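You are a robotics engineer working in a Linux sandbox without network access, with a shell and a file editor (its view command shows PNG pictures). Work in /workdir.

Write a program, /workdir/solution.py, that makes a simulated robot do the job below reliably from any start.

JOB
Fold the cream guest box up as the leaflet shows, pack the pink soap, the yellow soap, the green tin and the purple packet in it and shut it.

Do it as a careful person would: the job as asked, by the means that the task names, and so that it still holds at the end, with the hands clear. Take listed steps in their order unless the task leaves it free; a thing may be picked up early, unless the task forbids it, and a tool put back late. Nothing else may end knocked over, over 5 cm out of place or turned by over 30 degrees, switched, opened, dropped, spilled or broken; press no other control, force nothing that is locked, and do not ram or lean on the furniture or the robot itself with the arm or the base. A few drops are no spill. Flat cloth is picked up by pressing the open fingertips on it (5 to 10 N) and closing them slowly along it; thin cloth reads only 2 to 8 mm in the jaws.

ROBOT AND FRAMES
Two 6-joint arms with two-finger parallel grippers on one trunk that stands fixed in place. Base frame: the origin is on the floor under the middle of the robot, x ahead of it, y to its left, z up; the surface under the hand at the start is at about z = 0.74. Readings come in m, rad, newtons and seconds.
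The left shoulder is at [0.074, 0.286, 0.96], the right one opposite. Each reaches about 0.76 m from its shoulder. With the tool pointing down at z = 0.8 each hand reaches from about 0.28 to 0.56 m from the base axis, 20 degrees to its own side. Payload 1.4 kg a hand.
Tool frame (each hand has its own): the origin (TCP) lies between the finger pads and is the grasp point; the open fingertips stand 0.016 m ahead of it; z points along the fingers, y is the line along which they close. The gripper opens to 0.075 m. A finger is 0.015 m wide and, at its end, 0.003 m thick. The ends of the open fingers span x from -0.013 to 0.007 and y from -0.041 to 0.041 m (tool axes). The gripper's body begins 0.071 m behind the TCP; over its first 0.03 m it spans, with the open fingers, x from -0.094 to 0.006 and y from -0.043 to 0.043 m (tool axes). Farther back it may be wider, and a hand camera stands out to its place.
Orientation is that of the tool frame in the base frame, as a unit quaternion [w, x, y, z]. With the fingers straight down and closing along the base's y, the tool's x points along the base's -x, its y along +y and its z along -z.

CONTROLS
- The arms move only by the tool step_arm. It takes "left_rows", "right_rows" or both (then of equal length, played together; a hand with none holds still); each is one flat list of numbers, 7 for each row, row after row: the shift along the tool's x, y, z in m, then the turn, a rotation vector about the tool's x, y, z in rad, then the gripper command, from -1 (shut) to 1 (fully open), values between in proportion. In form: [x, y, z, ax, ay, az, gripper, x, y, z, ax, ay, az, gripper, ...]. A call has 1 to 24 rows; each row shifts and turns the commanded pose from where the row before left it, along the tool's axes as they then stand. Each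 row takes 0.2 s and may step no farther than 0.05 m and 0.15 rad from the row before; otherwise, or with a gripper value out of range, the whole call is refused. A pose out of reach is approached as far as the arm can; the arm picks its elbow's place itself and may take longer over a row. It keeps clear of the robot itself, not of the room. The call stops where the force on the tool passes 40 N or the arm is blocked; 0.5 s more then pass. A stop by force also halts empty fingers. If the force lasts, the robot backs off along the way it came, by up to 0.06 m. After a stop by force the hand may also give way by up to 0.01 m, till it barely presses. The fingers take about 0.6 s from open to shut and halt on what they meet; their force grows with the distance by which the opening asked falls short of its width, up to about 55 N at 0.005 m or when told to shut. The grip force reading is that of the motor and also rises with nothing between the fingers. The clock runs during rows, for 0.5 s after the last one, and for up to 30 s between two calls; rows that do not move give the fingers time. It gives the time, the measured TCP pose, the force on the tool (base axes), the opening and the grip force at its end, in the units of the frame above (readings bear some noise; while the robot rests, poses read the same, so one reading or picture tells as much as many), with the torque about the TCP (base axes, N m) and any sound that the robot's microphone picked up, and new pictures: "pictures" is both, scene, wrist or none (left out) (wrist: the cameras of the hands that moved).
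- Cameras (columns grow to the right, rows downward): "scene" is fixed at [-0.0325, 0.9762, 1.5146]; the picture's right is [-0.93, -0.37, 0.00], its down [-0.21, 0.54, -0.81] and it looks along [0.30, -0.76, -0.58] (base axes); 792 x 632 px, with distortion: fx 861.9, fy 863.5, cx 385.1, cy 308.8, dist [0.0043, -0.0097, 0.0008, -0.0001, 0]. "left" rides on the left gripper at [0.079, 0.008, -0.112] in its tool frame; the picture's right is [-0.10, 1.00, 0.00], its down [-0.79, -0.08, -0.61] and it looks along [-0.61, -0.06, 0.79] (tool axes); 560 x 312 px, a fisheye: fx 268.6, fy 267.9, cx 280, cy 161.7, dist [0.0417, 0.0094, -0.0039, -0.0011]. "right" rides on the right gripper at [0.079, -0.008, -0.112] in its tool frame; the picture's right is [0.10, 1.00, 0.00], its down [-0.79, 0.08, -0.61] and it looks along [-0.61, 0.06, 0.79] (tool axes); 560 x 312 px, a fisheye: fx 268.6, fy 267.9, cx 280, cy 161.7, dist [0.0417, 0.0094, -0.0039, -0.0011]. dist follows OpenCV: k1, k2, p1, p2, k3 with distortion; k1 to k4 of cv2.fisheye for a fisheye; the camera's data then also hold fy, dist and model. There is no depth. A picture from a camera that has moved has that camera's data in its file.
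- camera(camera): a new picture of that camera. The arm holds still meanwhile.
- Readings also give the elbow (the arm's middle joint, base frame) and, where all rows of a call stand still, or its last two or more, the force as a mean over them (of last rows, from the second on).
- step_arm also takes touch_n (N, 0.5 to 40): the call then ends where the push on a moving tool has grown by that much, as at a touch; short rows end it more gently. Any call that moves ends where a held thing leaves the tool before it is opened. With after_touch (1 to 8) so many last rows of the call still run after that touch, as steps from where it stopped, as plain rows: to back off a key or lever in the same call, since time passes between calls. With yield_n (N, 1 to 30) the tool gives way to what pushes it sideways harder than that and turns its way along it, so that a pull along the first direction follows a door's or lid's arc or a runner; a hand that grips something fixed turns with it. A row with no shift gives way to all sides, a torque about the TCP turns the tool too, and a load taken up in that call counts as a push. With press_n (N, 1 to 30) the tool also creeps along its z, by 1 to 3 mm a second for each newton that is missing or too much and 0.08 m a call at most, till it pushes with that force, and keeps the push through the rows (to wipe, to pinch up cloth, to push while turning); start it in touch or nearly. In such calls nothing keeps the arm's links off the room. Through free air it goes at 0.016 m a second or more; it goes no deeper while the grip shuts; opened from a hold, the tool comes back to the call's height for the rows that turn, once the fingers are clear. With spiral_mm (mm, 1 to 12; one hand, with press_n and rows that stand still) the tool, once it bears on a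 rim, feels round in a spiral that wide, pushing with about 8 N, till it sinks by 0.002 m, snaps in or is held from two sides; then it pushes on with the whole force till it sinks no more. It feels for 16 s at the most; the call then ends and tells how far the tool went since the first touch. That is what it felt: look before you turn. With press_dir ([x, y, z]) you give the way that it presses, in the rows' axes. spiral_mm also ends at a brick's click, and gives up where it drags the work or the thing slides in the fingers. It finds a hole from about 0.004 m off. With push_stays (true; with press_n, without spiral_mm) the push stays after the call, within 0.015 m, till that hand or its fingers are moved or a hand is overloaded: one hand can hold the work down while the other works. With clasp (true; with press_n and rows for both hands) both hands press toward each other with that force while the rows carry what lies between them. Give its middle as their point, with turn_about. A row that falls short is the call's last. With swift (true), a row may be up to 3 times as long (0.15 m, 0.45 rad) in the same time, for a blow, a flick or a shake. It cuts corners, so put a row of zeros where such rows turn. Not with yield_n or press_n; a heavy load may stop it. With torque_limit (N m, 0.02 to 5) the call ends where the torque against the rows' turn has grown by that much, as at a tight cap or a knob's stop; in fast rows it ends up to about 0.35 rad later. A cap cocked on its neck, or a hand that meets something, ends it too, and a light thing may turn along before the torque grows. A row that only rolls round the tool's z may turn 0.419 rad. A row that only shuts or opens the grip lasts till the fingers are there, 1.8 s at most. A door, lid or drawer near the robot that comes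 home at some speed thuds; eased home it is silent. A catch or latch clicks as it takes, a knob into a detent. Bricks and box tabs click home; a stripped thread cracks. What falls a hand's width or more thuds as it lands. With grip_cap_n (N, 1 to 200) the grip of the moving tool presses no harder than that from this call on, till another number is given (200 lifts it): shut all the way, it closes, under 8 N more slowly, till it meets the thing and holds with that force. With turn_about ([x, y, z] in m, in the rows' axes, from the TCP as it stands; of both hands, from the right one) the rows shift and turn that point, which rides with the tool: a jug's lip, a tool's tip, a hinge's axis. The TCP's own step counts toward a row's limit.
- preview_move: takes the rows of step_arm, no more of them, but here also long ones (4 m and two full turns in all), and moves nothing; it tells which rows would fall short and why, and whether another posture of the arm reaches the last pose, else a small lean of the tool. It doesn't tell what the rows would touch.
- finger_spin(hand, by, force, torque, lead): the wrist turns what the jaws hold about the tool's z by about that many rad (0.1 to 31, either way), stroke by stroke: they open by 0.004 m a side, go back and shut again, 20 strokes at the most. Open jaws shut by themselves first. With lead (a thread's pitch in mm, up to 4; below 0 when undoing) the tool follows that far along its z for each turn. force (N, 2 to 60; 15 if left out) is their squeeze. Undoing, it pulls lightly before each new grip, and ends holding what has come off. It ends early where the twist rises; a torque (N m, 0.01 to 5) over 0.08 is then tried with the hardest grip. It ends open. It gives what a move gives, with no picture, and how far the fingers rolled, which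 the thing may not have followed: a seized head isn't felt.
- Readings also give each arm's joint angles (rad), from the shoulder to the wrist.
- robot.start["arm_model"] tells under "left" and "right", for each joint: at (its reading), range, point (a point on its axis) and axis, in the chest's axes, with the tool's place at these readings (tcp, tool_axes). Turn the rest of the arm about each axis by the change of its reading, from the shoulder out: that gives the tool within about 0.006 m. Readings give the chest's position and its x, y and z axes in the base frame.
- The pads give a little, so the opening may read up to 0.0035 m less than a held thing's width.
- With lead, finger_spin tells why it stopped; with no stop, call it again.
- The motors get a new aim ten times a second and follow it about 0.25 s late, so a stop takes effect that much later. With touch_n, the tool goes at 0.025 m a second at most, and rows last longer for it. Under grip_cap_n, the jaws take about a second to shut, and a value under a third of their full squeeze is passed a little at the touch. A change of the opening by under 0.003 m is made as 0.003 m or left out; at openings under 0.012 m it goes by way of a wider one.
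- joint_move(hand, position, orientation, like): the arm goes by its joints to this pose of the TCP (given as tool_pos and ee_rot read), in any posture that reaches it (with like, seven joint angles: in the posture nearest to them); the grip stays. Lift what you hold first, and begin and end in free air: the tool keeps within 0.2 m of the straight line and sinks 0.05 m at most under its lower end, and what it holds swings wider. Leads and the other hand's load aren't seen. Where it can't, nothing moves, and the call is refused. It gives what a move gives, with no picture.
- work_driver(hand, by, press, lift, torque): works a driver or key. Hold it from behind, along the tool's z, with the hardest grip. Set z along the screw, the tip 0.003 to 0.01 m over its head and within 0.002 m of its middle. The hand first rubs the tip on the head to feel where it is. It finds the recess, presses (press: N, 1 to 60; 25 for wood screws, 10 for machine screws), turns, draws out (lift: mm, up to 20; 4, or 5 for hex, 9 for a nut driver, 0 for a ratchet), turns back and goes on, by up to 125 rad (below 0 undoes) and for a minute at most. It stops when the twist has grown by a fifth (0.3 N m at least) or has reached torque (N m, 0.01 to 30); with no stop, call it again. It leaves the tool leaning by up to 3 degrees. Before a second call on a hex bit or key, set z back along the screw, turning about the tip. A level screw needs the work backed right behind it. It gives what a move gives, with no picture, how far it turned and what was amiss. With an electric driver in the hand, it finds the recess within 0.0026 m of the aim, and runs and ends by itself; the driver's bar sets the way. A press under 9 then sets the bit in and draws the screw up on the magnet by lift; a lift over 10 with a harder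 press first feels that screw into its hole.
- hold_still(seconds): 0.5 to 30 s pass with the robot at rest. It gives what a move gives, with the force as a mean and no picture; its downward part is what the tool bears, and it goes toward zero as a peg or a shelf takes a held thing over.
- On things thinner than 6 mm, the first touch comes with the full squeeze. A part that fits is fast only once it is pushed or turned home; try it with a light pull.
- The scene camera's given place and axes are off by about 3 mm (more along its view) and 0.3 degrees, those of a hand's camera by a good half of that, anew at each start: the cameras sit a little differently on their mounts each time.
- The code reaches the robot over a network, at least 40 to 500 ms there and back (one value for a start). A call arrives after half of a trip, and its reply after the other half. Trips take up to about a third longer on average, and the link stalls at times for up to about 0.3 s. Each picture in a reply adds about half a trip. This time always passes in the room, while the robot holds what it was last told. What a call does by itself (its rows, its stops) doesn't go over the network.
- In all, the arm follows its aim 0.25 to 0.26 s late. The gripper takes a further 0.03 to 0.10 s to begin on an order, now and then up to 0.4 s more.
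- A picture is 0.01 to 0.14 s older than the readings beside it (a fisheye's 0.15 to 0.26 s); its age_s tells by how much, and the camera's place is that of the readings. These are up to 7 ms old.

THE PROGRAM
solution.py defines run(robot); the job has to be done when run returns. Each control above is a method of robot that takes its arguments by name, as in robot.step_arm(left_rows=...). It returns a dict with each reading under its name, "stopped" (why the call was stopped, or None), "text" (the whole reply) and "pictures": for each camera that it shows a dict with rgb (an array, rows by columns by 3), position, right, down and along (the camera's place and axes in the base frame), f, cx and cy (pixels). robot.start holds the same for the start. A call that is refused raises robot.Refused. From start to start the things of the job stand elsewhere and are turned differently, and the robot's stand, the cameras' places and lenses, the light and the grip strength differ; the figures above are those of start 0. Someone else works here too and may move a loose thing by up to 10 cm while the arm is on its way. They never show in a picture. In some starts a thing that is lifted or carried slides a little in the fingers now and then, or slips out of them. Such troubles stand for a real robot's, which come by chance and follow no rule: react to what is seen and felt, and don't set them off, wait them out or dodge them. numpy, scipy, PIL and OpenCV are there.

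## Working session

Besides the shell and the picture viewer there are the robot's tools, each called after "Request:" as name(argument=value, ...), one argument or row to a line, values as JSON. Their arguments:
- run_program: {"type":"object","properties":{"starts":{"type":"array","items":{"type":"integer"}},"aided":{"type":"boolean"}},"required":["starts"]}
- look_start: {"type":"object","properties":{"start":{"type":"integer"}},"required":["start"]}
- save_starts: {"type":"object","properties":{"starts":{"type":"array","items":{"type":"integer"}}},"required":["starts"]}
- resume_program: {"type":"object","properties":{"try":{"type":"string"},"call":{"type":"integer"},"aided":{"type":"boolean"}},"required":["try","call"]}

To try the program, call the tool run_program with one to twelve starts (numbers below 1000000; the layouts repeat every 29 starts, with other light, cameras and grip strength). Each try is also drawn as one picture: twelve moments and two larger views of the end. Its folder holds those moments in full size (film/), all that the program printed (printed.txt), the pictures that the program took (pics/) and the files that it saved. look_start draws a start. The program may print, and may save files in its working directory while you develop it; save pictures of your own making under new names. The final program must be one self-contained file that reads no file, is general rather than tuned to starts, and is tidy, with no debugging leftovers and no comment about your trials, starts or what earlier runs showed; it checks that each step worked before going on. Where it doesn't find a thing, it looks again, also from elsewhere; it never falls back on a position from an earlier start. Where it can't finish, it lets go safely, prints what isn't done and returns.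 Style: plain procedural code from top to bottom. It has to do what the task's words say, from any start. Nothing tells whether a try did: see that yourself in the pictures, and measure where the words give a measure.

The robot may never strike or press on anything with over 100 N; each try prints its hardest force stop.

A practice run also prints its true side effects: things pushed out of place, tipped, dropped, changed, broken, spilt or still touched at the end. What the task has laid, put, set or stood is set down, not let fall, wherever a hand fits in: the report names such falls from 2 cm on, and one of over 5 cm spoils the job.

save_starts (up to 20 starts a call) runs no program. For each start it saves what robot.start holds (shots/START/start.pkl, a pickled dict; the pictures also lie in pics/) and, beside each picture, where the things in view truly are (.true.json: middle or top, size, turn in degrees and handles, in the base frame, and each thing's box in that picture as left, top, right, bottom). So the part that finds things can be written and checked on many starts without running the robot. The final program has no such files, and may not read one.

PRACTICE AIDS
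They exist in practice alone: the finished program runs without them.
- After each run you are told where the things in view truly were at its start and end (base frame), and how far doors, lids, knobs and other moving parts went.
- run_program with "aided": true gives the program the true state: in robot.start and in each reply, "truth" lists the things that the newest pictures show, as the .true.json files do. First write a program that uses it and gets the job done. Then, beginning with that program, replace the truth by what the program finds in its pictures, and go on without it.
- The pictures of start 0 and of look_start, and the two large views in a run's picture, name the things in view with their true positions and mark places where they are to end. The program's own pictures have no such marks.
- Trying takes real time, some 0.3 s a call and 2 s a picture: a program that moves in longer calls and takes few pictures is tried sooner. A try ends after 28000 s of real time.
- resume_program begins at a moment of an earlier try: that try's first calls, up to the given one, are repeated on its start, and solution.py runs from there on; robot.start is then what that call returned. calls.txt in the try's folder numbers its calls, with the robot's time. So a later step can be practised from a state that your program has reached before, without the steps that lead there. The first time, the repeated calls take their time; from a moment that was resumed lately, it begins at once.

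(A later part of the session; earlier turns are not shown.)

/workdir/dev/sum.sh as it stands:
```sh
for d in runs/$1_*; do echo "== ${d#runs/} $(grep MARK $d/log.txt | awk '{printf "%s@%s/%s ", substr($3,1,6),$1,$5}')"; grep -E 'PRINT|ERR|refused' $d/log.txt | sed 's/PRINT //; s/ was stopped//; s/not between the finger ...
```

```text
truly, parts that move: cream guest box left front ear turns from 90 (shut) to 0 (open) degrees: -0 at the start, -15.2 to 147 on the way, 89.5 at the end; cream guest box left side turns from 90 (shut) to 0 (open) degrees: 0 at the start, 0 to 143.4 on the way, 89.6 at the end; cream guest box inner wall turns from 90 (shut) to 0 (open) degrees: 0 at the start, 0 to 103.2 on the way, 94.9 at the end; cream guest box wall top turns from 90 (shut) to 0 (open) degrees: -0 at the start, -0.2 to 98.3 on the way, 84.1 at the end; cream guest box front wall turns from 90 (shut) to 0 (open) degrees: -0 at the start, -2.2 to 89.9 on the way, 89.2 at the end; cream guest box left back ear turns from 90 (shut) to 0 (open) degrees: 0 at the start, -16.3 to 146.6 on the way, 89.7 at the end; cream guest box back wall turns from 90 (shut) to 0 (open) degrees: -0 at the start, -0.3 to 90.7 on the way, 87 at the end; cream guest box right front ear turns from 90 (shut) to 0 (open) degrees: -0 at the start, -24.9 to 146.7 on the way, 89.5 at the end

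start 122: the program ran to its end; ended at 1454 s after 746 calls; force stops 0; side effects: none; picture: runs/069_start122/film.png
truly, at the start (base frame, m): cream guest box middle [0.41, 0.105, 0.741], turned 7.0 degrees; pink soap middle [0.299, -0.165, 0.756], turned -81.0 degrees; cream guest box inside top [0.409, 0.107, 0.743], turned 7.0 degrees; yellow soap middle [0.313, -0.248, 0.756], turned -81.0 degrees; green tin middle [0.374, -0.153, 0.755], turned -81.0 degrees; purple packet middle [0.388, -0.236, 0.756], turned -81.0 degrees; cherry wood tray middle [0.343, -0.2, 0.746], turned -81.0 degrees; cream guest box left side middle [0.304, 0.093, 0.741], turned to 0.0 degrees (shut 90.0, open 0.0); cream guest box left front ear middle [0.315, 0.006, 0.741], turned to -0.0 degrees (shut 90.0, open 0.0); cream guest box inner wall middle [0.425, -0.025, 0.741], turned to 0.0 degrees (shut 90.0, open 0.0); cream guest box left back ear middle [0.294, 0.178, 0.741], turned to 0.0 degrees (shut 90.0, open 0.0); cream guest box wall top middle [0.422, -0.003, 0.741], turned to -0.0 degrees (shut 90.0, open 0.0); cream guest box front wall middle [0.42, 0.02, 0.741], turned to -0.0 degrees (shut 90.0, open 0.0); cream guest box back wall middle [0.399, 0.191, 0.741], turned to -0.0 degrees (shut 90.0, open 0.0); cream guest box left lid wing middle [0.294, 0.262, 0.741], turned to 0.0 degrees (shut 90.0, open 0.0); cream guest box right front ear middle [0.525, 0.031, 0.741], turned to -0.0 degrees (shut 90.0, open 0.0)
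truly, at the end (base frame, m): cream guest box middle [0.375, 0.109, 0.741], turned -1.0 degrees; cream guest box inside top [0.375, 0.111, 0.743], turned -1.0 degrees; cherry wood tray middle [0.344, -0.2, 0.746], turned -81.0 degrees; cream guest box back wall middle [0.376, 0.177, 0.761], turned to 87.0 degrees (shut 90.0, open 0.0); cream guest box wall top middle [0.374, 0.046, 0.781], turned to 86.0 degrees (shut 90.0, open 0.0); cream guest box left front ear middle [0.312, 0.047, 0.761], turned to 89.5 degrees (shut 90.0, open 0.0); cream guest box front wall middle [0.374, 0.042, 0.761], turned to 89.2 degrees (shut 90.0, open 0.0); cream guest box inner wall middle [0.374, 0.049, 0.762], turned to 93.0 degrees (shut 90.0, open 0.0); cream guest box left lid wing middle [0.293, 0.116, 0.763], turned to 91.5 degrees (shut 90.0, open 0.0); cream guest box lid middle [0.375, 0.116, 0.777], turned to 96.0 degrees (shut 90.0, open 0.0); cream guest box left side middle [0.288, 0.11, 0.761], turned to 89.7 degrees (shut 90.0, open 0.0); cream guest box right side middle [0.461, 0.108, 0.761], turned to 89.7 degrees (shut 90.0, open 0.0)
truly, parts that move: cream guest box left side turns from 90 (shut) to 0 (open) degrees: 0 at the start, 0 to 142.7 on the way, 89.7 at the end; cream guest box left front ear turns from 90 (shut) to 0 (open) degrees: -0 at the start, -13.7 to 146.5 on the way, 89.5 at the end; cream guest box inner wall turns from 90 (shut) to 0 (open) degrees: 0 at the start, -5 to 110.3 on the way, 93 at the end; cream guest box left back ear turns from 90 (shut) to 0 (open) degrees: 0 at the start, -14.1 to 146.8 on the way, 89.5 at the end; cream guest box wall top turns from 90 (shut) to 0 (open) degrees: -0 at the start, -0.2 to 98 on the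 way, 86 at the end; cream guest box front wall turns from 90 (shut) to 0 (open) degrees: -0 at the start, -2.4 to 90.1 on the way, 89.2 at the end; cream guest box back wall turns from 90 (shut) to 0 (open) degrees: -0 at the start, -0.2 to 90.7 on the way, 87 at the end; cream guest box left lid wing turns from 90 (shut) to 0 (open) degrees: 0 at the start, 0 to 163.6 on the way, 91.5 at the end

start 124: the program ran to its end; ended at 1001 s after 533 calls; force stops 1, the hardest at 40 N; side effects: none; picture: runs/069_start124/film.png
truly, at the start (base frame, m): cream guest box middle [0.444, 0.159, 0.741], turned -32.0 degrees; pink soap middle [0.426, -0.166, 0.756], turned 71.0 degrees; cream guest box inside top [0.444, 0.161, 0.743], turned -32.0 degrees; yellow soap middle [0.453, -0.087, 0.756], turned 71.0 degrees; green tin middle [0.354, -0.142, 0.755], turned 71.0 degrees; purple packet middle [0.381, -0.062, 0.756], turned 71.0 degrees; cream guest box left front ear middle [0.308, 0.14, 0.741], turned to -0.0 degrees (shut 90.0, open 0.0); cream guest box left side middle [0.353, 0.215, 0.741], turned to 0.0 degrees (shut 90.0, open 0.0); cherry wood tray middle [0.404, -0.114, 0.746], turned 71.0 degrees; cream guest box front wall middle [0.399, 0.086, 0.741], turned to -0.0 degrees (shut 90.0, open 0.0); cream guest box wall top middle [0.387, 0.066, 0.741], turned to -0.0 degrees (shut 90.0, open 0.0); cream guest box inner wall middle [0.375, 0.047, 0.741], turned to 0.0 degrees (shut 90.0, open 0.0); cream guest box left back ear middle [0.398, 0.288, 0.741], turned to 0.0 degrees (shut 90.0, open 0.0); cream guest box back wall middle [0.489, 0.233, 0.741], turned to -0.0 degrees (shut 90.0, open 0.0); cream guest box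 right front ear middle [0.488, 0.03, 0.741], turned to -0.0 degrees (shut 90.0, open 0.0); cream guest box right side middle [0.534, 0.104, 0.741], turned to 0.0 degrees (shut 90.0, open 0.0)
truly, at the end (base frame, m): cream guest box middle [0.384, 0.187, 0.742], turned -2.0 degrees; pink soap middle [0.426, -0.166, 0.756], turned 71.0 degrees; cream guest box inside top [0.385, 0.189, 0.743], turned -2.0 degrees; yellow soap middle [0.453, -0.087, 0.756], turned 71.0 degrees; green tin middle [0.354, -0.142, 0.755], turned 71.0 degrees; purple packet middle [0.381, -0.062, 0.756], turned 71.0 degrees; cream guest box left lid wing middle [0.295, 0.361, 0.742], turned to 0.1 degrees (shut 90.0, open 0.0); cream guest box lid flap middle [0.395, 0.431, 0.742], turned to 0.0 degrees (shut 90.0, open 0.0); cream guest box lid middle [0.391, 0.354, 0.742], turned to -0.0 degrees (shut 90.0, open 0.0); cream guest box left back ear middle [0.321, 0.254, 0.763], turned to 87.0 degrees (shut 90.0, open 0.0); cherry wood tray middle [0.404, -0.114, 0.746], turned 71.0 degrees; cream guest box back wall middle [0.388, 0.273, 0.742], turned to -0.0 degrees (shut 90.0, open 0.0); cream guest box right lid wing middle [0.488, 0.353, 0.742], turned to 0.1 degrees (shut 90.0, open 0.0); cream guest box left side middle [0.296, 0.191, 0.761], turned to 84.8 degrees (shut 90.0, open 0.0); cream guest box right back ear middle [0.452, 0.249, 0.762], turned to 86.3 degrees (shut 90.0, open 0.0); cream guest box left front ear middle [0.318, 0.126, 0.763], turned to 87.8 degrees (shut 90.0, open 0.0)
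truly, parts that move: cream guest box left front ear turns from 90 (shut) to 0 (open) degrees: -0 at the start, -11.7 to 147.4 on the way, 87.8 at the end; cream guest box left side turns from 90 (shut) to 0 (open) degrees: 0 at the start, 0 to 141.7 on the way, 84.8 at the end; cream guest box front wall turns from 90 (shut) to 0 (open) degrees: -0 at the start, -1.9 to 90.7 on the way, 50.5 at the end; cream guest box wall top turns from 90 (shut) to 0 (open) degrees: -0 at the start, -0.1 to 60 on the way, 33.7 at the end; cream guest box inner wall turns from 90 (shut) to 0 (open) degrees: 0 at the start, -0.2 to 128.4 on the way, 75.7 at the end; cream guest box left back ear turns from 90 (shut) to 0 (open) degrees: 0 at the start, -12 to 146.5 on the way, 87 at the end; cream guest box back wall turns from 90 (shut) to 0 (open) degrees: -0 at the start, -0.8 to 0.4 on the way, -0 at the end; cream guest box right front ear turns from 90 (shut) to 0 (open) degrees: -0 at the start, -21.9 to 147 on the way, 87.3 at the end

start 128: the program ran to its end; ended at 1325 s after 767 calls; force stops 1, the hardest at 41 N; side effects: none; picture: runs/069_start128/film.png
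truly, at the start (base frame, m): cream guest box middle [0.382, 0.158, 0.741], turned 165.0 degrees; pink soap middle [0.391, -0.279, 0.756], turned 34.0 degrees; cream guest box inside top [0.382, 0.157, 0.743], turned 165.0 degrees; yellow soap middle [0.461, -0.232, 0.756], turned 34.0 degrees; green tin middle [0.349, -0.216, 0.755], turned 34.0 degrees; purple packet middle [0.419, -0.169, 0.756], turned 34.0 degrees; cream guest box right lid wing middle [0.246, 0.018, 0.741], turned to 0.0 degrees (shut 90.0, open 0.0); cream guest box right back ear middle [0.258, 0.102, 0.741], turned to 0.0 degrees (shut 90.0, open 0.0); cherry wood tray middle [0.405, -0.224, 0.746], turned 34.0 degrees; cream guest box lid middle [0.34, -0.004, 0.741], turned to 0.0 degrees (shut 90.0, open 0.0); cream guest box back wall middle [0.36, 0.075, 0.741], turned to -0.0 degrees (shut 90.0, open 0.0); cream guest box lid flap middle [0.32, -0.078, 0.741], turned to 0.0 degrees (shut 90.0, open 0.0); cream guest box right side middle [0.279, 0.185, 0.741], turned to 0.0 degrees (shut 90.0, open 0.0); cream guest box left lid wing middle [0.432, -0.03, 0.741], turned to 0.0 degrees (shut 90.0, open 0.0); cream guest box left back ear middle [0.463, 0.049, 0.741], turned to 0.0 degrees (shut 90.0, open 0.0); cream guest box right front ear middle [0.302, 0.27, 0.741], turned to -0.0 degrees (shut 90.0, open 0.0)
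truly, at the end (base frame, m): cream guest box middle [0.346, 0.026, 0.741], turned -17.0 degrees; pink soap middle [0.312, 0.068, 0.754], turned 57.0 degrees; cream guest box inside top [0.347, 0.027, 0.743], turned -17.0 degrees; yellow soap middle [0.313, 0.011, 0.754], turned 57.0 degrees; green tin middle [0.369, 0.053, 0.753], turned 57.0 degrees; purple packet middle [0.38, -0.004, 0.754], turned 72.0 degrees; cherry wood tray middle [0.405, -0.224, 0.746], turned 34.0 degrees; cream guest box wall top middle [0.328, -0.035, 0.781], turned to 84.2 degrees (shut 90.0, open 0.0); cream guest box front wall middle [0.327, -0.038, 0.761], turned to 89.2 degrees (shut 90.0, open 0.0); cream guest box inner wall middle [0.329, -0.031, 0.762], turned to 94.7 degrees (shut 90.0, open 0.0); cream guest box left front ear middle [0.268, -0.017, 0.762], turned to 89.5 degrees (shut 90.0, open 0.0); cream guest box left lid wing middle [0.289, 0.11, 0.832], turned to 102.5 degrees (shut 90.0, open 0.0); cream guest box right side middle [0.429, 0.001, 0.761], turned to 88.5 degrees (shut 90.0, open 0.0); cream guest box lid flap middle [0.362, 0.077, 0.901], turned to 47.2 degrees (shut 90.0, open 0.0); cream guest box lid middle [0.369, 0.101, 0.833], turned to 49.1 degrees (shut 90.0, open 0.0); cream guest box left side middle [0.263, 0.051, 0.761], turned to 88.5 degrees (shut 90.0, open 0.0)
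truly, parts that move: cream guest box right lid wing turns from 90 (shut) to 0 (open) degrees: 0 at the start, 0 to 170.1 on the way, 89.1 at the end; cream guest box right back ear turns from 90 (shut) to 0 (open) degrees: 0 at the start, -14.6 to 146.4 on the way, 87.2 at the end; cream guest box lid turns from 90 (shut) to 0 (open) degrees: 0 at the start, -3.5 to 82.7 on the way, 49.1 at the end; cream guest box back wall turns from 90 (shut) to 0 (open) degrees: -0 at the start, -0.3 to 90.7 on the way, 52.2 at the end; cream guest box lid flap turns from 90 (shut) to 0 (open) degrees: 0 at the start, 0 to 109.1 on the way, 47.2 at the end; cream guest box right side turns from 90 (shut) to 0 (open) degrees: 0 at the start, 0 to 142.9 on the way, 88.5 at the end; cream guest box left lid wing turns from 90 (shut) to 0 (open) degrees: 0 at the start, 0 to 172 on the way, 102.5 at the end; cream guest box left back ear turns from 90 (shut) to 0 (open) degrees: 0 at the start, -10.2 to 146.4 on the way, 87.2 at the end

start 130: the program ran to its end; ended at 1287 s after 754 calls; force stops 0; side effects: none; picture: runs/069_start130/film.png
truly, at the start (base frame, m): cream guest box middle [0.366, 0.147, 0.741], turned 31.0 degrees; pink soap middle [0.307, -0.222, 0.756], turned 52.0 degrees; cream guest box inside top [0.365, 0.148, 0.743], turned 31.0 degrees; yellow soap middle [0.359, -0.156, 0.756], turned 52.0 degrees; green tin middle [0.248, -0.175, 0.755], turned 52.0 degrees; purple packet middle [0.3, -0.109, 0.756], turned 52.0 degrees; cherry wood tray middle [0.303, -0.166, 0.746], turned 52.0 degrees; cream guest box left side middle [0.275, 0.092, 0.741], turned to 0.0 degrees (shut 90.0, open 0.0); cream guest box left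 front ear middle [0.321, 0.017, 0.741], turned to -0.0 degrees (shut 90.0, open 0.0); cream guest box left back ear middle [0.231, 0.165, 0.741], turned to 0.0 degrees (shut 90.0, open 0.0); cream guest box inner wall middle [0.434, 0.034, 0.741], turned to 0.0 degrees (shut 90.0, open 0.0); cream guest box front wall middle [0.411, 0.073, 0.741], turned to -0.0 degrees (shut 90.0, open 0.0); cream guest box wall top middle [0.423, 0.053, 0.741], turned to -0.0 degrees (shut 90.0, open 0.0); cream guest box back wall middle [0.322, 0.221, 0.741], turned to -0.0 degrees (shut 90.0, open 0.0); cream guest box left lid wing middle [0.196, 0.242, 0.741], turned to 0.0 degrees (shut 90.0, open 0.0); cream guest box lid middle [0.28, 0.29, 0.741], turned to 0.0 degrees (shut 90.0, open 0.0)
truly, at the end (base frame, m): cream guest box middle [0.383, 0.088, 0.741], turned 0.0 degrees; cream guest box inside top [0.383, 0.09, 0.743], turned 0.0 degrees; cherry wood tray middle [0.303, -0.166, 0.746], turned 52.0 degrees; cream guest box wall top middle [0.383, 0.025, 0.781], turned to 82.9 degrees (shut 90.0, open 0.0); cream guest box back wall middle [0.384, 0.156, 0.761], turned to 87.0 degrees (shut 90.0, open 0.0); cream guest box left front ear middle [0.32, 0.025, 0.761], turned to 89.5 degrees (shut 90.0, open 0.0); cream guest box front wall middle [0.383, 0.022, 0.761], turned to 89.3 degrees (shut 90.0, open 0.0); cream guest box inner wall middle [0.383, 0.029, 0.762], turned to 96.0 degrees (shut 90.0, open 0.0); cream guest box left lid wing middle [0.301, 0.094, 0.763], turned to 90.8 degrees (shut 90.0, open 0.0); cream guest box lid middle [0.383, 0.095, 0.777], turned to 96.0 degrees (shut 90.0, open 0.0); cream guest box left side middle [0.297, 0.089,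 0.761], turned to 89.7 degrees (shut 90.0, open 0.0); damp guest towel middle [0.352, -0.622, 0.775], its own corners [[0.443, -0.591, 0.763], [0.344, -0.536, 0.763], [0.194, -0.714, 0.763], [0.449, -0.728, 0.764]], 49% lying open; cream guest box right side middle [0.47, 0.088, 0.761], turned to 89.7 degrees (shut 90.0, open 0.0)
truly, parts that move: cream guest box left side turns from 90 (shut) to 0 (open) degrees: 0 at the start, 0 to 141.2 on the way, 89.7 at the end; cream guest box left front ear turns from 90 (shut) to 0 (open) degrees: -0 at the start, -10.6 to 147.2 on the way, 89.5 at the end; cream guest box left back ear turns from 90 (shut) to 0 (open) degrees: 0 at the start, -10.9 to 146 on the way, 89.6 at the end; cream guest box inner wall turns from 90 (shut) to 0 (open) degrees: 0 at the start, -4.5 to 110.1 on the way, 96 at the end; cream guest box front wall turns from 90 (shut) to 0 (open) degrees: -0 at the start, -1.5 to 90.7 on the way, 89.3 at the end; cream guest box wall top turns from 90 (shut) to 0 (open) degrees: -0 at the start, -0.2 to 98.7 on the way, 82.9 at the end; cream guest box back wall turns from 90 (shut) to 0 (open) degrees: -0 at the start, -0.2 to 90.7 on the way, 87 at the end; cream guest box left lid wing turns from 90 (shut) to 0 (open) degrees: 0 at the start, 0 to 162.4 on the way, 90.8 at the end

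start 131: the program ran to its end; ended at 1464 s after 770 calls; force stops 1, the hardest at 42 N; side effects: none; picture: runs/069_start131/film.png
truly, at the start (base frame, m): cream guest box middle [0.442, 0.07, 0.741], turned 33.0 degrees; pink soap middle [0.506, -0.255, 0.756], turned 87.0 degrees; cream guest box inside top [0.441, 0.071, 0.743], turned 33.0 degrees; yellow soap middle [0.51, -0.171, 0.756], turned 87.0 degrees; green tin middle [0.43, -0.251, 0.755], turned 87.0 degrees; purple packet middle [0.434, -0.167, 0.756], turned 87.0 degrees; cream guest box left back ear middle [0.307, 0.085, 0.741], turned to 0.0 degrees (shut 90.0, open 0.0); cream guest box left side middle [0.352, 0.012, 0.741], turned to 0.0 degrees (shut 90.0, open 0.0); cream guest box left lid wing middle [0.269, 0.161, 0.741], turned to 0.0 degrees (shut 90.0, open 0.0); cream guest box back wall middle [0.395, 0.142, 0.741], turned to -0.0 degrees (shut 90.0, open 0.0); cream guest box lid middle [0.352, 0.211, 0.741], turned to 0.0 degrees (shut 90.0, open 0.0); cream guest box left front ear middle [0.399, -0.061, 0.741], turned to -0.0 degrees (shut 90.0, open 0.0); cream guest box front wall middle [0.488, -0.003, 0.741], turned to -0.0 degrees (shut 90.0, open 0.0); cream guest box lid flap middle [0.311, 0.275, 0.741], turned to 0.0 degrees (shut 90.0, open 0.0); cherry wood tray middle [0.47, -0.211, 0.746], turned 87.0 degrees; cream guest box wall top middle [0.5, -0.023, 0.741], turned to -0.0 degrees (shut 90.0, open 0.0)
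truly, at the end (base frame, m): cream guest box middle [0.371, 0.086, 0.741], turned -4.0 degrees; cream guest box inside top [0.372, 0.088, 0.743], turned -4.0 degrees; cherry wood tray middle [0.47, -0.211, 0.746], turned 87.0 degrees; cream guest box wall top middle [0.367, 0.023, 0.781], turned to 90.5 degrees (shut 90.0, open 0.0); cream guest box left back ear middle [0.311, 0.154, 0.761], turned to 89.4 degrees (shut 90.0, open 0.0); cream guest box left front ear middle [0.305, 0.027, 0.761], turned to 89.5 degrees (shut 90.0, open 0.0); cream guest box front wall middle [0.367, 0.02, 0.761], turned to 89.2 degrees (shut 90.0, open 0.0); cream guest box inner wall middle [0.367, 0.027, 0.761], turned to 88.6 degrees (shut 90.0, open 0.0); cream guest box back wall middle [0.376, 0.154, 0.761], turned to 87.0 degrees (shut 90.0, open 0.0); cream guest box right front ear middle [0.429, 0.019, 0.761], turned to 89.5 degrees (shut 90.0, open 0.0); cream guest box left lid wing middle [0.292, 0.097, 0.763], turned to 96.5 degrees (shut 90.0, open 0.0); cream guest box left side middle [0.285, 0.092, 0.761], turned to 89.7 degrees (shut 90.0, open 0.0); cream guest box lid middle [0.372, 0.093, 0.777], turned to 96.0 degrees (shut 90.0, open 0.0); cream guest box right side middle [0.458, 0.081, 0.761], turned to 89.7 degrees (shut 90.0, open 0.0); cream guest box right lid wing middle [0.453, 0.086, 0.763], turned to 90.5 degrees (shut 90.0, open 0.0)
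truly, parts that move: cream guest box left back ear turns from 90 (shut) to 0 (open) degrees: 0 at the start, -22.9 to 146.5 on the way, 89.4 at the end; cream guest box left side turns from 90 (shut) to 0 (open) degrees: 0 at the start, 0 to 145.9 on the way, 89.7 at the end; cream guest box left lid wing turns from 90 (shut) to 0 (open) degrees: 0 at the start, 0 to 163.4 on the way, 96.5 at the end; cream guest box back wall turns from 90 (shut) to 0 (open) degrees: -0 at the start, -0.3 to 90.7 on the way, 87 at the end; cream guest box lid turns from 90 (shut) to 0 (open) degrees: 0 at the start, -1 to 96 on the way, 96 at the end; cream guest box left front ear turns from 90 (shut) to 0 (open) degrees: -0 at the start, -22.5 to 147.1 on the way, 89.5 at the end; cream guest box front wall turns from 90 (shut) to 0 (open) degrees: -0 at the start, -1 to 90.7 on the way, 89.2 at the end; cream guest box lid flap turns from 90 (shut) to 0 (open) degrees: 0 at the start, 0 to 108.6 on the way, 83.2 at the end

start 132: the program ran to its end; ended at 1658 s after 894 calls; force stops 1, the hardest at 40 N; side effects: none; picture: runs/069_start132/film.png
truly, at the start (base frame, m): cream guest box middle [0.517, 0.135, 0.741], turned -22.0 degrees; pink soap middle [0.378, -0.156, 0.756], turned -46.0 degrees; cream guest box inside top [0.518, 0.137, 0.743], turned -22.0 degrees; yellow soap middle [0.437, -0.216, 0.756], turned -46.0 degrees; green tin middle [0.432, -0.102, 0.755], turned -46.0 degrees; purple packet middle [0.491, -0.162, 0.756], turned -46.0 degrees; cream guest box left front ear middle [0.386, 0.094, 0.741], turned to -0.0 degrees (shut 90.0, open 0.0); cream guest box left side middle [0.419, 0.175, 0.741], turned to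 0.0 degrees (shut 90.0, open 0.0); cream guest box front wall middle [0.485, 0.055, 0.741], turned to -0.0 degrees (shut 90.0, open 0.0); cream guest box wall top middle [0.477, 0.034, 0.741], turned to -0.0 degrees (shut 90.0, open 0.0); cream guest box inner wall middle [0.468, 0.013, 0.741], turned to 0.0 degrees (shut 90.0, open 0.0); cream guest box left back ear middle [0.451, 0.254, 0.741], turned to 0.0 degrees (shut 90.0, open 0.0); cherry wood tray middle [0.435, -0.159, 0.746], turned -46.0 degrees; cream guest box back wall middle [0.55, 0.215, 0.741], turned to -0.0 degrees (shut 90.0, open 0.0); cream guest box left lid wing middle [0.492, 0.329, 0.741], turned to 0.0 degrees (shut 90.0, open 0.0); cream guest box right front ear middle [0.583, 0.014, 0.741], turned to -0.0 degrees (shut 90.0, open 0.0)
truly, at the end (base frame, m): cream guest box middle [0.375, 0.039, 0.741], turned -8.0 degrees; pink soap middle [0.332, 0.076, 0.754], turned -24.0 degrees; cream guest box inside top [0.375, 0.041, 0.743], turned -8.0 degrees; yellow soap middle [0.346, 0.02, 0.754], turned -23.0 degrees; green tin middle [0.393, 0.071, 0.753], turned -23.0 degrees; purple packet middle [0.414, 0.014, 0.754], turned -9.0 degrees; cherry wood tray middle [0.434, -0.165, 0.746], turned -45.0 degrees; cream guest box wall top middle [0.366, -0.024, 0.781], turned to 88.1 degrees (shut 90.0, open 0.0); cream guest box front wall middle [0.366, -0.027, 0.761], turned to 89.2 degrees (shut 90.0, open 0.0); cream guest box left lid wing middle [0.301, 0.104, 0.827], turned to 89.9 degrees (shut 90.0, open 0.0); cream guest box left side middle [0.29, 0.051, 0.761], turned to 92.0 degrees (shut 90.0, open 0.0); cream guest box lid flap middle [0.382, 0.088, 0.903], turned to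 -30.7 degrees (shut 90.0, open 0.0); cream guest box lid middle [0.384, 0.107, 0.83], turned to 57.9 degrees (shut 90.0, open 0.0); cream guest box right side middle [0.461, 0.027, 0.761], turned to 89.7 degrees (shut 90.0, open 0.0); cream guest box left back ear middle [0.321, 0.111, 0.76], turned to 88.1 degrees (shut 90.0, open 0.0); cream guest box back wall middle [0.386, 0.117, 0.757], turned to 52.8 degrees (shut 90.0, open 0.0)
truly, parts that move: cream guest box left front ear turns from 90 (shut) to 0 (open) degrees: -0 at the start, -12.2 to 146.6 on the way, 89.5 at the end; cream guest box left side turns from 90 (shut) to 0 (open) degrees: 0 at the start, 0 to 142 on the way, 92 at the end; cream guest box front wall turns from 90 (shut) to 0 (open) degrees: -0 at the start, -1.9 to 90.6 on the way, 89.2 at the end; cream guest box wall top turns from 90 (shut) to 0 (open) degrees: -0 at the start, -0.1 to 97.9 on the way, 88.1 at the end; cream guest box inner wall turns from 90 (shut) to 0 (open) degrees: 0 at the start, -1 to 109.7 on the way, 90.5 at the end; cream guest box left back ear turns from 90 (shut) to 0 (open) degrees: 0 at the start, -12.5 to 146.6 on the way, 88.1 at the end; cream guest box back wall turns from 90 (shut) to 0 (open) degrees: -0 at the start, -0.2 to 90.7 on the way, 52.8 at the end; cream guest box left lid wing turns from 90 (shut) to 0 (open) degrees: 0 at the start, 0 to 163 on the way, 89.9 at the end

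start 135: the program ran to its end; ended at 1143 s after 706 calls; force stops 0; side effects: none; picture: runs/069_start135/film.png
truly, at the start (base frame, m): cream guest box middle [0.505, 0.178, 0.741], turned -4.0 degrees; pink soap middle [0.417, -0.152, 0.756], turned 69.0 degrees; cream guest box inside top [0.505, 0.179, 0.743], turned -4.0 degrees; yellow soap middle [0.446, -0.073, 0.756], turned 69.0 degrees; green tin middle [0.346, -0.125, 0.755], turned 69.0 degrees; purple packet middle [0.375, -0.046, 0.756], turned 69.0 degrees; cream guest box left side middle [0.399, 0.185, 0.741], turned to 0.0 degrees (shut 90.0, open 0.0); cream guest box left front ear middle [0.393, 0.098, 0.741], turned to -0.0 degrees (shut 90.0, open 0.0); cream guest box left back ear middle [0.405, 0.27, 0.741], turned to 0.0 degrees (shut 90.0, open 0.0); cream guest box front wall middle [0.499, 0.092, 0.741], turned to -0.0 degrees (shut 90.0, open 0.0); cream guest box wall top middle [0.497, 0.069, 0.741], turned to -0.0 degrees (shut 90.0, open 0.0); cream guest box back wall middle [0.511, 0.264, 0.741], turned to -0.0 degrees (shut 90.0, open 0.0); cream guest box inner wall middle [0.495, 0.046, 0.741], turned to 0.0 degrees (shut 90.0, open 0.0); cream guest box left lid wing middle [0.42, 0.354, 0.741], turned to 0.0 degrees (shut 90.0, open 0.0); muddy handkerchief middle [0.148, -0.582, 0.761], its own corners [[0.267, -0.502, 0.761], [0.074, -0.462, 0.761], [0.033, -0.657, 0.761], [0.226, -0.696, 0.761]], 100% lying open; cream guest box lid middle [0.516, 0.345, 0.741], turned to 0.0 degrees (shut 90.0, open 0.0)
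truly, at the end (base frame, m): cream guest box middle [0.387, 0.146, 0.741], turned -2.0 degrees; cream guest box inside top [0.387, 0.148, 0.743], turned -2.0 degrees; cherry wood tray middle [0.396, -0.099, 0.746], turned 69.0 degrees; cream guest box back wall middle [0.389, 0.214, 0.761], turned to 87.0 degrees (shut 90.0, open 0.0); cream guest box left lid wing middle [0.305, 0.154, 0.763], turned to 90.2 degrees (shut 90.0, open 0.0); cream guest box left side middle [0.3, 0.149, 0.761], turned to 89.7 degrees (shut 90.0, open 0.0); cream guest box lid middle [0.387, 0.153, 0.777], turned to 96.1 degrees (shut 90.0, open 0.0); cream guest box wall top middle [0.385, 0.083, 0.781], turned to 90.3 degrees (shut 90.0, open 0.0); cream guest box left front ear middle [0.323, 0.085, 0.761], turned to 89.5 degrees (shut 90.0, open 0.0); cream guest box front wall middle [0.385, 0.079, 0.761], turned to 89.2 degrees (shut 90.0, open 0.0); cream guest box inner wall middle [0.385, 0.087, 0.761], turned to 88.7 degrees (shut 90.0, open 0.0); cream guest box right side middle [0.474, 0.144, 0.761], turned to 89.7 degrees (shut 90.0, open 0.0); muddy handkerchief middle [0.148, -0.582, 0.761], its own corners [[0.267, -0.502, 0.761], [0.074, -0.462, 0.761], [0.033, -0.657, 0.761], [0.226, -0.696, 0.761]], 100% lying open; damp guest towel middle [0.502, -0.621, 0.775], its own corners [[0.594, -0.591, 0.763], [0.494, -0.536, 0.763], [0.344, -0.714, 0.763], [0.599, -0.728, 0.764]], 49% lying open
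truly, parts that move: cream guest box left side turns from 90 (shut) to 0 (open) degrees: 0 at the start, 0 to 142.5 on the way, 89.7 at the end; cream guest box left front ear turns from 90 (shut) to 0 (open) degrees: -0 at the start, -13.5 to 146.9 on the way, 89.5 at the end; cream guest box left back ear turns from 90 (shut) to 0 (open) degrees: 0 at the start, -13.8 to 146.6 on the way, 89.4 at the end; cream guest box front wall turns from 90 (shut) to 0 (open) degrees: -0 at the start, -0.8 to 90.7 on the way, 89.2 at the end; cream guest box wall top turns from 90 (shut) to 0 (open) degrees: -0 at the start, -0.1 to 98.7 on the way, 90.3 at the end; cream guest box back wall turns from 90 (shut) to 0 (open) degrees: -0 at the start, -0.2 to 90.7 on the way, 87 at the end; cream guest box inner wall turns from 90 (shut) to 0 (open) degrees: 0 at the start, -1.2 to 109.5 on the way, 88.7 at the end; cream guest box left lid wing turns from 90 (shut) to 0 (open) degrees: 0 at the start, 0 to 162.8 on the way, 90.2 at the end

start 136: the program ran to its end; ended at 1425 s after 784 calls; force stops 0; side effects: none; picture: runs/069_start136/film.png
truly, at the start (base frame, m): cream guest box middle [0.445, 0.122, 0.741], turned 7.0 degrees; pink soap middle [0.429, -0.233, 0.756], turned -56.0 degrees; cream guest box inside top [0.445, 0.124, 0.743], turned 7.0 degrees; yellow soap middle [0.476, -0.303, 0.756], turned -56.0 degrees; green tin middle [0.492, -0.191, 0.755], turned -56.0 degrees; purple packet middle [0.539, -0.261, 0.756], turned -56.0 degrees; cream guest box left front ear middle [0.35, 0.023, 0.741], turned to -0.0 degrees (shut 90.0, open 0.0); cream guest box left side middle [0.339, 0.11, 0.741], turned to 0.0 degrees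 (shut 90.0, open 0.0); cherry wood tray middle [0.484, -0.247, 0.746], turned -56.0 degrees; cream guest box left back ear middle [0.329, 0.195, 0.741], turned to 0.0 degrees (shut 90.0, open 0.0); cream guest box front wall middle [0.455, 0.037, 0.741], turned to -0.0 degrees (shut 90.0, open 0.0); cream guest box wall top middle [0.458, 0.014, 0.741], turned to -0.0 degrees (shut 90.0, open 0.0); cream guest box inner wall middle [0.46, -0.008, 0.741], turned to 0.0 degrees (shut 90.0, open 0.0); cream guest box back wall middle [0.434, 0.208, 0.741], turned to -0.0 degrees (shut 90.0, open 0.0); cream guest box left lid wing middle [0.329, 0.279, 0.741], turned to 0.0 degrees (shut 90.0, open 0.0); cream guest box lid middle [0.425, 0.288, 0.741], turned to 0.0 degrees (shut 90.0, open 0.0)
truly, at the end (base frame, m): cream guest box middle [0.347, -0.124, 0.741], turned -21.0 degrees; pink soap middle [0.304, -0.101, 0.754], turned -11.0 degrees; cream guest box inside top [0.348, -0.123, 0.743], turned -21.0 degrees; yellow soap middle [0.312, -0.144, 0.754], turned -42.0 degrees; green tin middle [0.372, -0.096, 0.753], turned -47.0 degrees; purple packet middle [0.38, -0.16, 0.754], turned -21.0 degrees; cream guest box wall top middle [0.324, -0.184, 0.781], turned to 86.6 degrees (shut 90.0, open 0.0); cream guest box front wall middle [0.323, -0.187, 0.761], turned to 89.2 degrees (shut 90.0, open 0.0); cream guest box inner wall middle [0.326, -0.18, 0.762], turned to 92.4 degrees (shut 90.0, open 0.0); cream guest box right side middle [0.428, -0.156, 0.761], turned to 89.7 degrees (shut 90.0, open 0.0); cream guest box left side middle [0.267, -0.093, 0.761], turned to 90.9 degrees (shut 90.0, open 0.0); cream guest box lid flap middle [0.383, -0.031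, 0.896], turned to 55.6 degrees (shut 90.0, open 0.0); cream guest box right lid wing middle [0.457, -0.069, 0.829], turned to 89.9 degrees (shut 90.0, open 0.0); cream guest box lid middle [0.385, -0.026, 0.825], turned to 49.8 degrees (shut 90.0, open 0.0); cream guest box left lid wing middle [0.303, -0.009, 0.829], turned to 87.7 degrees (shut 90.0, open 0.0); cherry wood tray middle [0.491, -0.271, 0.746], turned -49.0 degrees
truly, parts that move: cream guest box left front ear turns from 90 (shut) to 0 (open) degrees: -0 at the start, -9.7 to 147.3 on the way, 89.5 at the end; cream guest box left side turns from 90 (shut) to 0 (open) degrees: 0 at the start, 0 to 140.8 on the way, 90.9 at the end; cream guest box left back ear turns from 90 (shut) to 0 (open) degrees: 0 at the start, -10 to 146.6 on the way, 87.3 at the end; cream guest box front wall turns from 90 (shut) to 0 (open) degrees: -0 at the start, -1.7 to 90.6 on the way, 89.2 at the end; cream guest box wall top turns from 90 (shut) to 0 (open) degrees: -0 at the start, -0.1 to 98.2 on the way, 86.6 at the end; cream guest box inner wall turns from 90 (shut) to 0 (open) degrees: 0 at the start, 0 to 110.7 on the way, 92.4 at the end; cream guest box back wall turns from 90 (shut) to 0 (open) degrees: -0 at the start, -0.2 to 90.7 on the way, 34.3 at the end; cream guest box left lid wing turns from 90 (shut) to 0 (open) degrees: 0 at the start, 0 to 159.3 on the way, 87.7 at the end

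start 139: the program ran to its end; ended at 1290 s after 763 calls; force stops 1, the hardest at 44 N; side effects: none; picture: runs/069_start139/film.png
truly, at the start (base frame, m): cream guest box middle [0.406, 0.219, 0.741], turned -28.0 degrees; pink soap middle [0.348, -0.244, 0.756], turned 89.0 degrees; cream guest box inside top [0.407, 0.221, 0.743], turned -28.0 degrees; yellow soap middle [0.349, -0.16, 0.756], turned 89.0 degrees; green tin middle [0.272, -0.243, 0.755], turned 89.0 degrees; purple packet middle [0.273, -0.159, 0.756], turned 89.0 degrees; cherry wood tray middle [0.31, -0.201, 0.746], turned 89.0 degrees; cream guest box wall top middle [0.355, 0.123, 0.741], turned to -0.0 degrees (shut 90.0, open 0.0); cream guest box left front ear middle [0.271, 0.192, 0.741], turned to -0.0 degrees (shut 90.0, open 0.0); cream guest box inner wall middle [0.344, 0.103, 0.741], turned to 0.0 degrees (shut 90.0, open 0.0); cream guest box front wall middle [0.365, 0.143, 0.741], turned to -0.0 degrees (shut 90.0, open 0.0); cream guest box left side middle [0.312, 0.269, 0.741], turned to 0.0 degrees (shut 90.0, open 0.0); cream guest box right front ear middle [0.458, 0.092, 0.741], turned to -0.0 degrees (shut 90.0, open 0.0); cream guest box right side middle [0.5, 0.169, 0.741], turned to 0.0 degrees (shut 90.0, open 0.0); cream guest box left back ear middle [0.353, 0.344, 0.741], turned to 0.0 degrees (shut 90.0, open 0.0); cream guest box back wall middle [0.446, 0.295, 0.741], turned to -0.0 degrees (shut 90.0, open 0.0)
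truly, at the end (base frame, m): cream guest box middle [0.37, 0.071, 0.741], turned -5.0 degrees; cream guest box inside top [0.37, 0.072, 0.743], turned -5.0 degrees; cherry wood tray middle [0.31, -0.201, 0.746], turned 89.0 degrees; cream guest box wall top middle [0.365, 0.007, 0.781], turned to 83.5 degrees (shut 90.0, open 0.0); cream guest box front wall middle [0.365, 0.004, 0.761], turned to 89.3 degrees (shut 90.0, open 0.0); cream guest box left front ear middle [0.303, 0.012, 0.761], turned to 89.5 degrees (shut 90.0, open 0.0); cream guest box inner wall middle [0.365, 0.011, 0.762], turned to 95.5 degrees (shut 90.0, open 0.0); cream guest box back wall middle [0.376, 0.138, 0.761], turned to 87.0 degrees (shut 90.0, open 0.0); cream guest box lid flap middle [0.366, 0.016, 0.759], turned to 83.2 degrees (shut 90.0, open 0.0); cream guest box left lid wing middle [0.289, 0.083, 0.763], turned to 89.2 degrees (shut 90.0, open 0.0); cream guest box left side middle [0.284, 0.078, 0.761], turned to 89.7 degrees (shut 90.0, open 0.0); cream guest box lid middle [0.371, 0.078, 0.777], turned to 96.0 degrees (shut 90.0, open 0.0); damp guest towel middle [0.402, -0.622, 0.775], its own corners [[0.493, -0.591, 0.763], [0.394, -0.536, 0.763], [0.244, -0.714, 0.763], [0.499, -0.728, 0.764]], 49% lying open; cream guest box right side middle [0.456, 0.064, 0.761], turned to 89.7 degrees (shut 90.0, open 0.0); cream guest box right lid wing middle [0.452, 0.069, 0.763], turned to 90.6 degrees (shut 90.0, open 0.0); muddy handkerchief middle [0.047, -0.582, 0.761], its own corners [[0.167, -0.502, 0.761], [-0.026, -0.462, 0.761], [-0.067, -0.657, 0.761], [0.126, -0.697, 0.761]], 100% lying open
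truly, parts that move: cream guest box wall top turns from 90 (shut) to 0 (open) degrees: -0 at the start, -0.5 to 98.1 on the way, 83.5 at the end; cream guest box left front ear turns from 90 (shut) to 0 (open) degrees: -0 at the start, -9.9 to 146.7 on the way, 89.5 at the end; cream guest box inner wall turns from 90 (shut) to 0 (open) degrees: 0 at the start, -1.6 to 110.7 on the way, 95.5 at the end; cream guest box front wall turns from 90 (shut) to 0 (open) degrees: -0 at the start, -2.4 to 90.6 on the way, 89.3 at the end; cream guest box left side turns from 90 (shut) to 0 (open) degrees: 0 at the start, 0 to 140.9 on the way, 89.7 at the end; cream guest box right front ear turns from 90 (shut) to 0 (open) degrees: -0 at the start, -23.5 to 147.3 on the way, 89.5 at the end; cream guest box right side turns from 90 (shut) to 0 (open) degrees: 0 at the start, 0 to 146.3 on the way, 89.7 at the end; cream guest box left back ear turns from 90 (shut) to 0 (open) degrees: 0 at the start, -10.3 to 146.9 on the way, 89.6 at the end
```

```bash
cd /workdir && sh dev/sum.sh 069 110 10
```

```text
== 069_start116 fold_s@135/90 fold_f@500/295 lock_f@564/340 fold_l@612/370 pack_t@865/533 shut_l@1056/659 tuck_f@1074/667 tuck_f@1104/687 
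      1 1017 pack: the purple packet is nbf
      1 1101 tuck_flap: the lid flap does not go in
      1 1151 the box is folded, packed and shut
== 069_start118 fold_s@176/107 fold_f@631/355 lock_f@697/400 fold_l@762/441 pack_t@1054/625 shut_l@1251/742 tuck_f@1270/750 
      1 385 turn_up: the right side is nbf
      1 1318 the box is folded, packed and shut
== 069_start121 fold_s@171/107 fold_f@675/359 lock_f@743/402 fold_l@807/437 pack_t@1143/624 shut_l@1337/742 tuck_f@1357/750 tuck_f@1439/788 
      1 412 turn_up: the right side is nbf
      1 1495 the box is folded, packed and shut
== 069_start122 fold_s@157/91 fold_f@628/321 lock_f@702/364 fold_l@767/396 pack_t@1074/559 shut_l@1275/670 tuck_f@1296/678 tuck_f@1383/716 
      1 343 turn_up: the right side is nbf
      1 1442 the box is folded, packed and shut
== 069_start124 fold_s@148/90 fold_f@548/288 lock_f@618/332 lock_f@650/349 lock_f@685/367 lock_f@756/403 lock_f@810/435 lock_f@870/467 lock_f@932/501 
      2 644 lock_front: the double wall did not close
      1 731 lock_front: stopped in row 3 (left hand): the force on the tool passed its limit at 40 N (the readings are
      1 989 not done: shutting it (the tabs of the front wall did not lock)
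== 069_start128 fold_s@137/91 fold_f@549/312 lock_f@613/354 fold_l@666/387 pack_t@1024/599 shut_l@1222/720 tuck_f@1241/728 tuck_f@1277/748 
      1 305 turn_up: the left side is nbf
      1 655 lock_front: stopped in row 2 (right hand): the force on the tool passed its limit at 41 N (the readings ar
      1 1148 pack: the green tin is nbf
      1 1273 tuck_flap: the lid flap does not go in
      1 1304 not done: shutting it (the box cannot be made out)
== 069_start130 fold_s@126/78 fold_f@591/335 lock_f@676/391 fold_l@762/446 pack_t@1033/610 shut_l@1202/716 tuck_f@1222/724 
      2 297 turn_up: the right side is nbf
      1 1277 the box is folded, packed and shut
== 069_start131 fold_s@153/91 fold_f@610/318 lock_f@682/361 fold_l@751/397 pack_t@1100/588 shut_l@1346/716 tuck_f@1367/724 tuck_f@1401/744 
      1 338 turn_up: the right side is nbf
      1 721 lock_front: stopped in row 2 (right hand): the force on the tool passed its limit at 42 N (the readings ar
      1 1222 pack: the green tin has been moved
      1 1253 pack: the green tin is nbf
      1 1397 tuck_flap: the lid flap does not go in
      1 1453 the box is folded, packed and shut
== 069_start132 fold_s@169/105 fold_f@661/357 lock_f@731/401 fold_l@790/434 pack_t@1118/629 shut_l@1312/743 tuck_f@1332/751 tuck_f@1366/771 tuck_f@1416/790 tuck_f@1495/826 
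      1 208 turn_up: the left side is nbf
      1 394 turn_up: the right side is nbf
      1 843 turn_up: stopped in row 2 (left hand): the force on the tool passed its limit at 40 N (the readings are fr
      1 1273 pack: the purple packet has been moved
      2 1363 tuck_flap: the lid flap does not go in
      2 1600 lower_lid: a wing does not go in
      1 1648 not done: shutting it (the lid does not stay shut)
== 069_start135 fold_s@129/89 fold_f@494/291 lock_f@556/334 fold_l@604/365 pack_t@876/549 shut_l@1062/671 tuck_f@1081/679 
      1 702 overbend: the left lid wing is nbf
      1 1128 the box is folded, packed and shut
== 069_start136 fold_s@145/92 fold_f@550/302 lock_f@618/346 fold_l@675/379 pack_t@968/543 shut_l@1202/684 tuck_f@1221/692 tuck_f@1254/712 
      1 1024 pack: the pink soap is nbf
      1 1251 tuck_flap: the lid flap does not go in
      3 1336 lower_lid: a wing does not go in
      1 1415 not done: shutting it (the lid does not stay shut)
== 069_start139 fold_s@113/73 fold_f@537/304 lock_f@602/349 fold_l@669/395 pack_t@954/575 shut_l@1128/690 tuck_f@1147/698 tuck_f@1225/736 
      1 151 turn_up: the left side is nbf
      1 658 lock_front: stopped in row 2 (right hand): the force on the tool passed its limit at 44 N (the readings ar
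      1 1274 the box is folded, packed and shut
```

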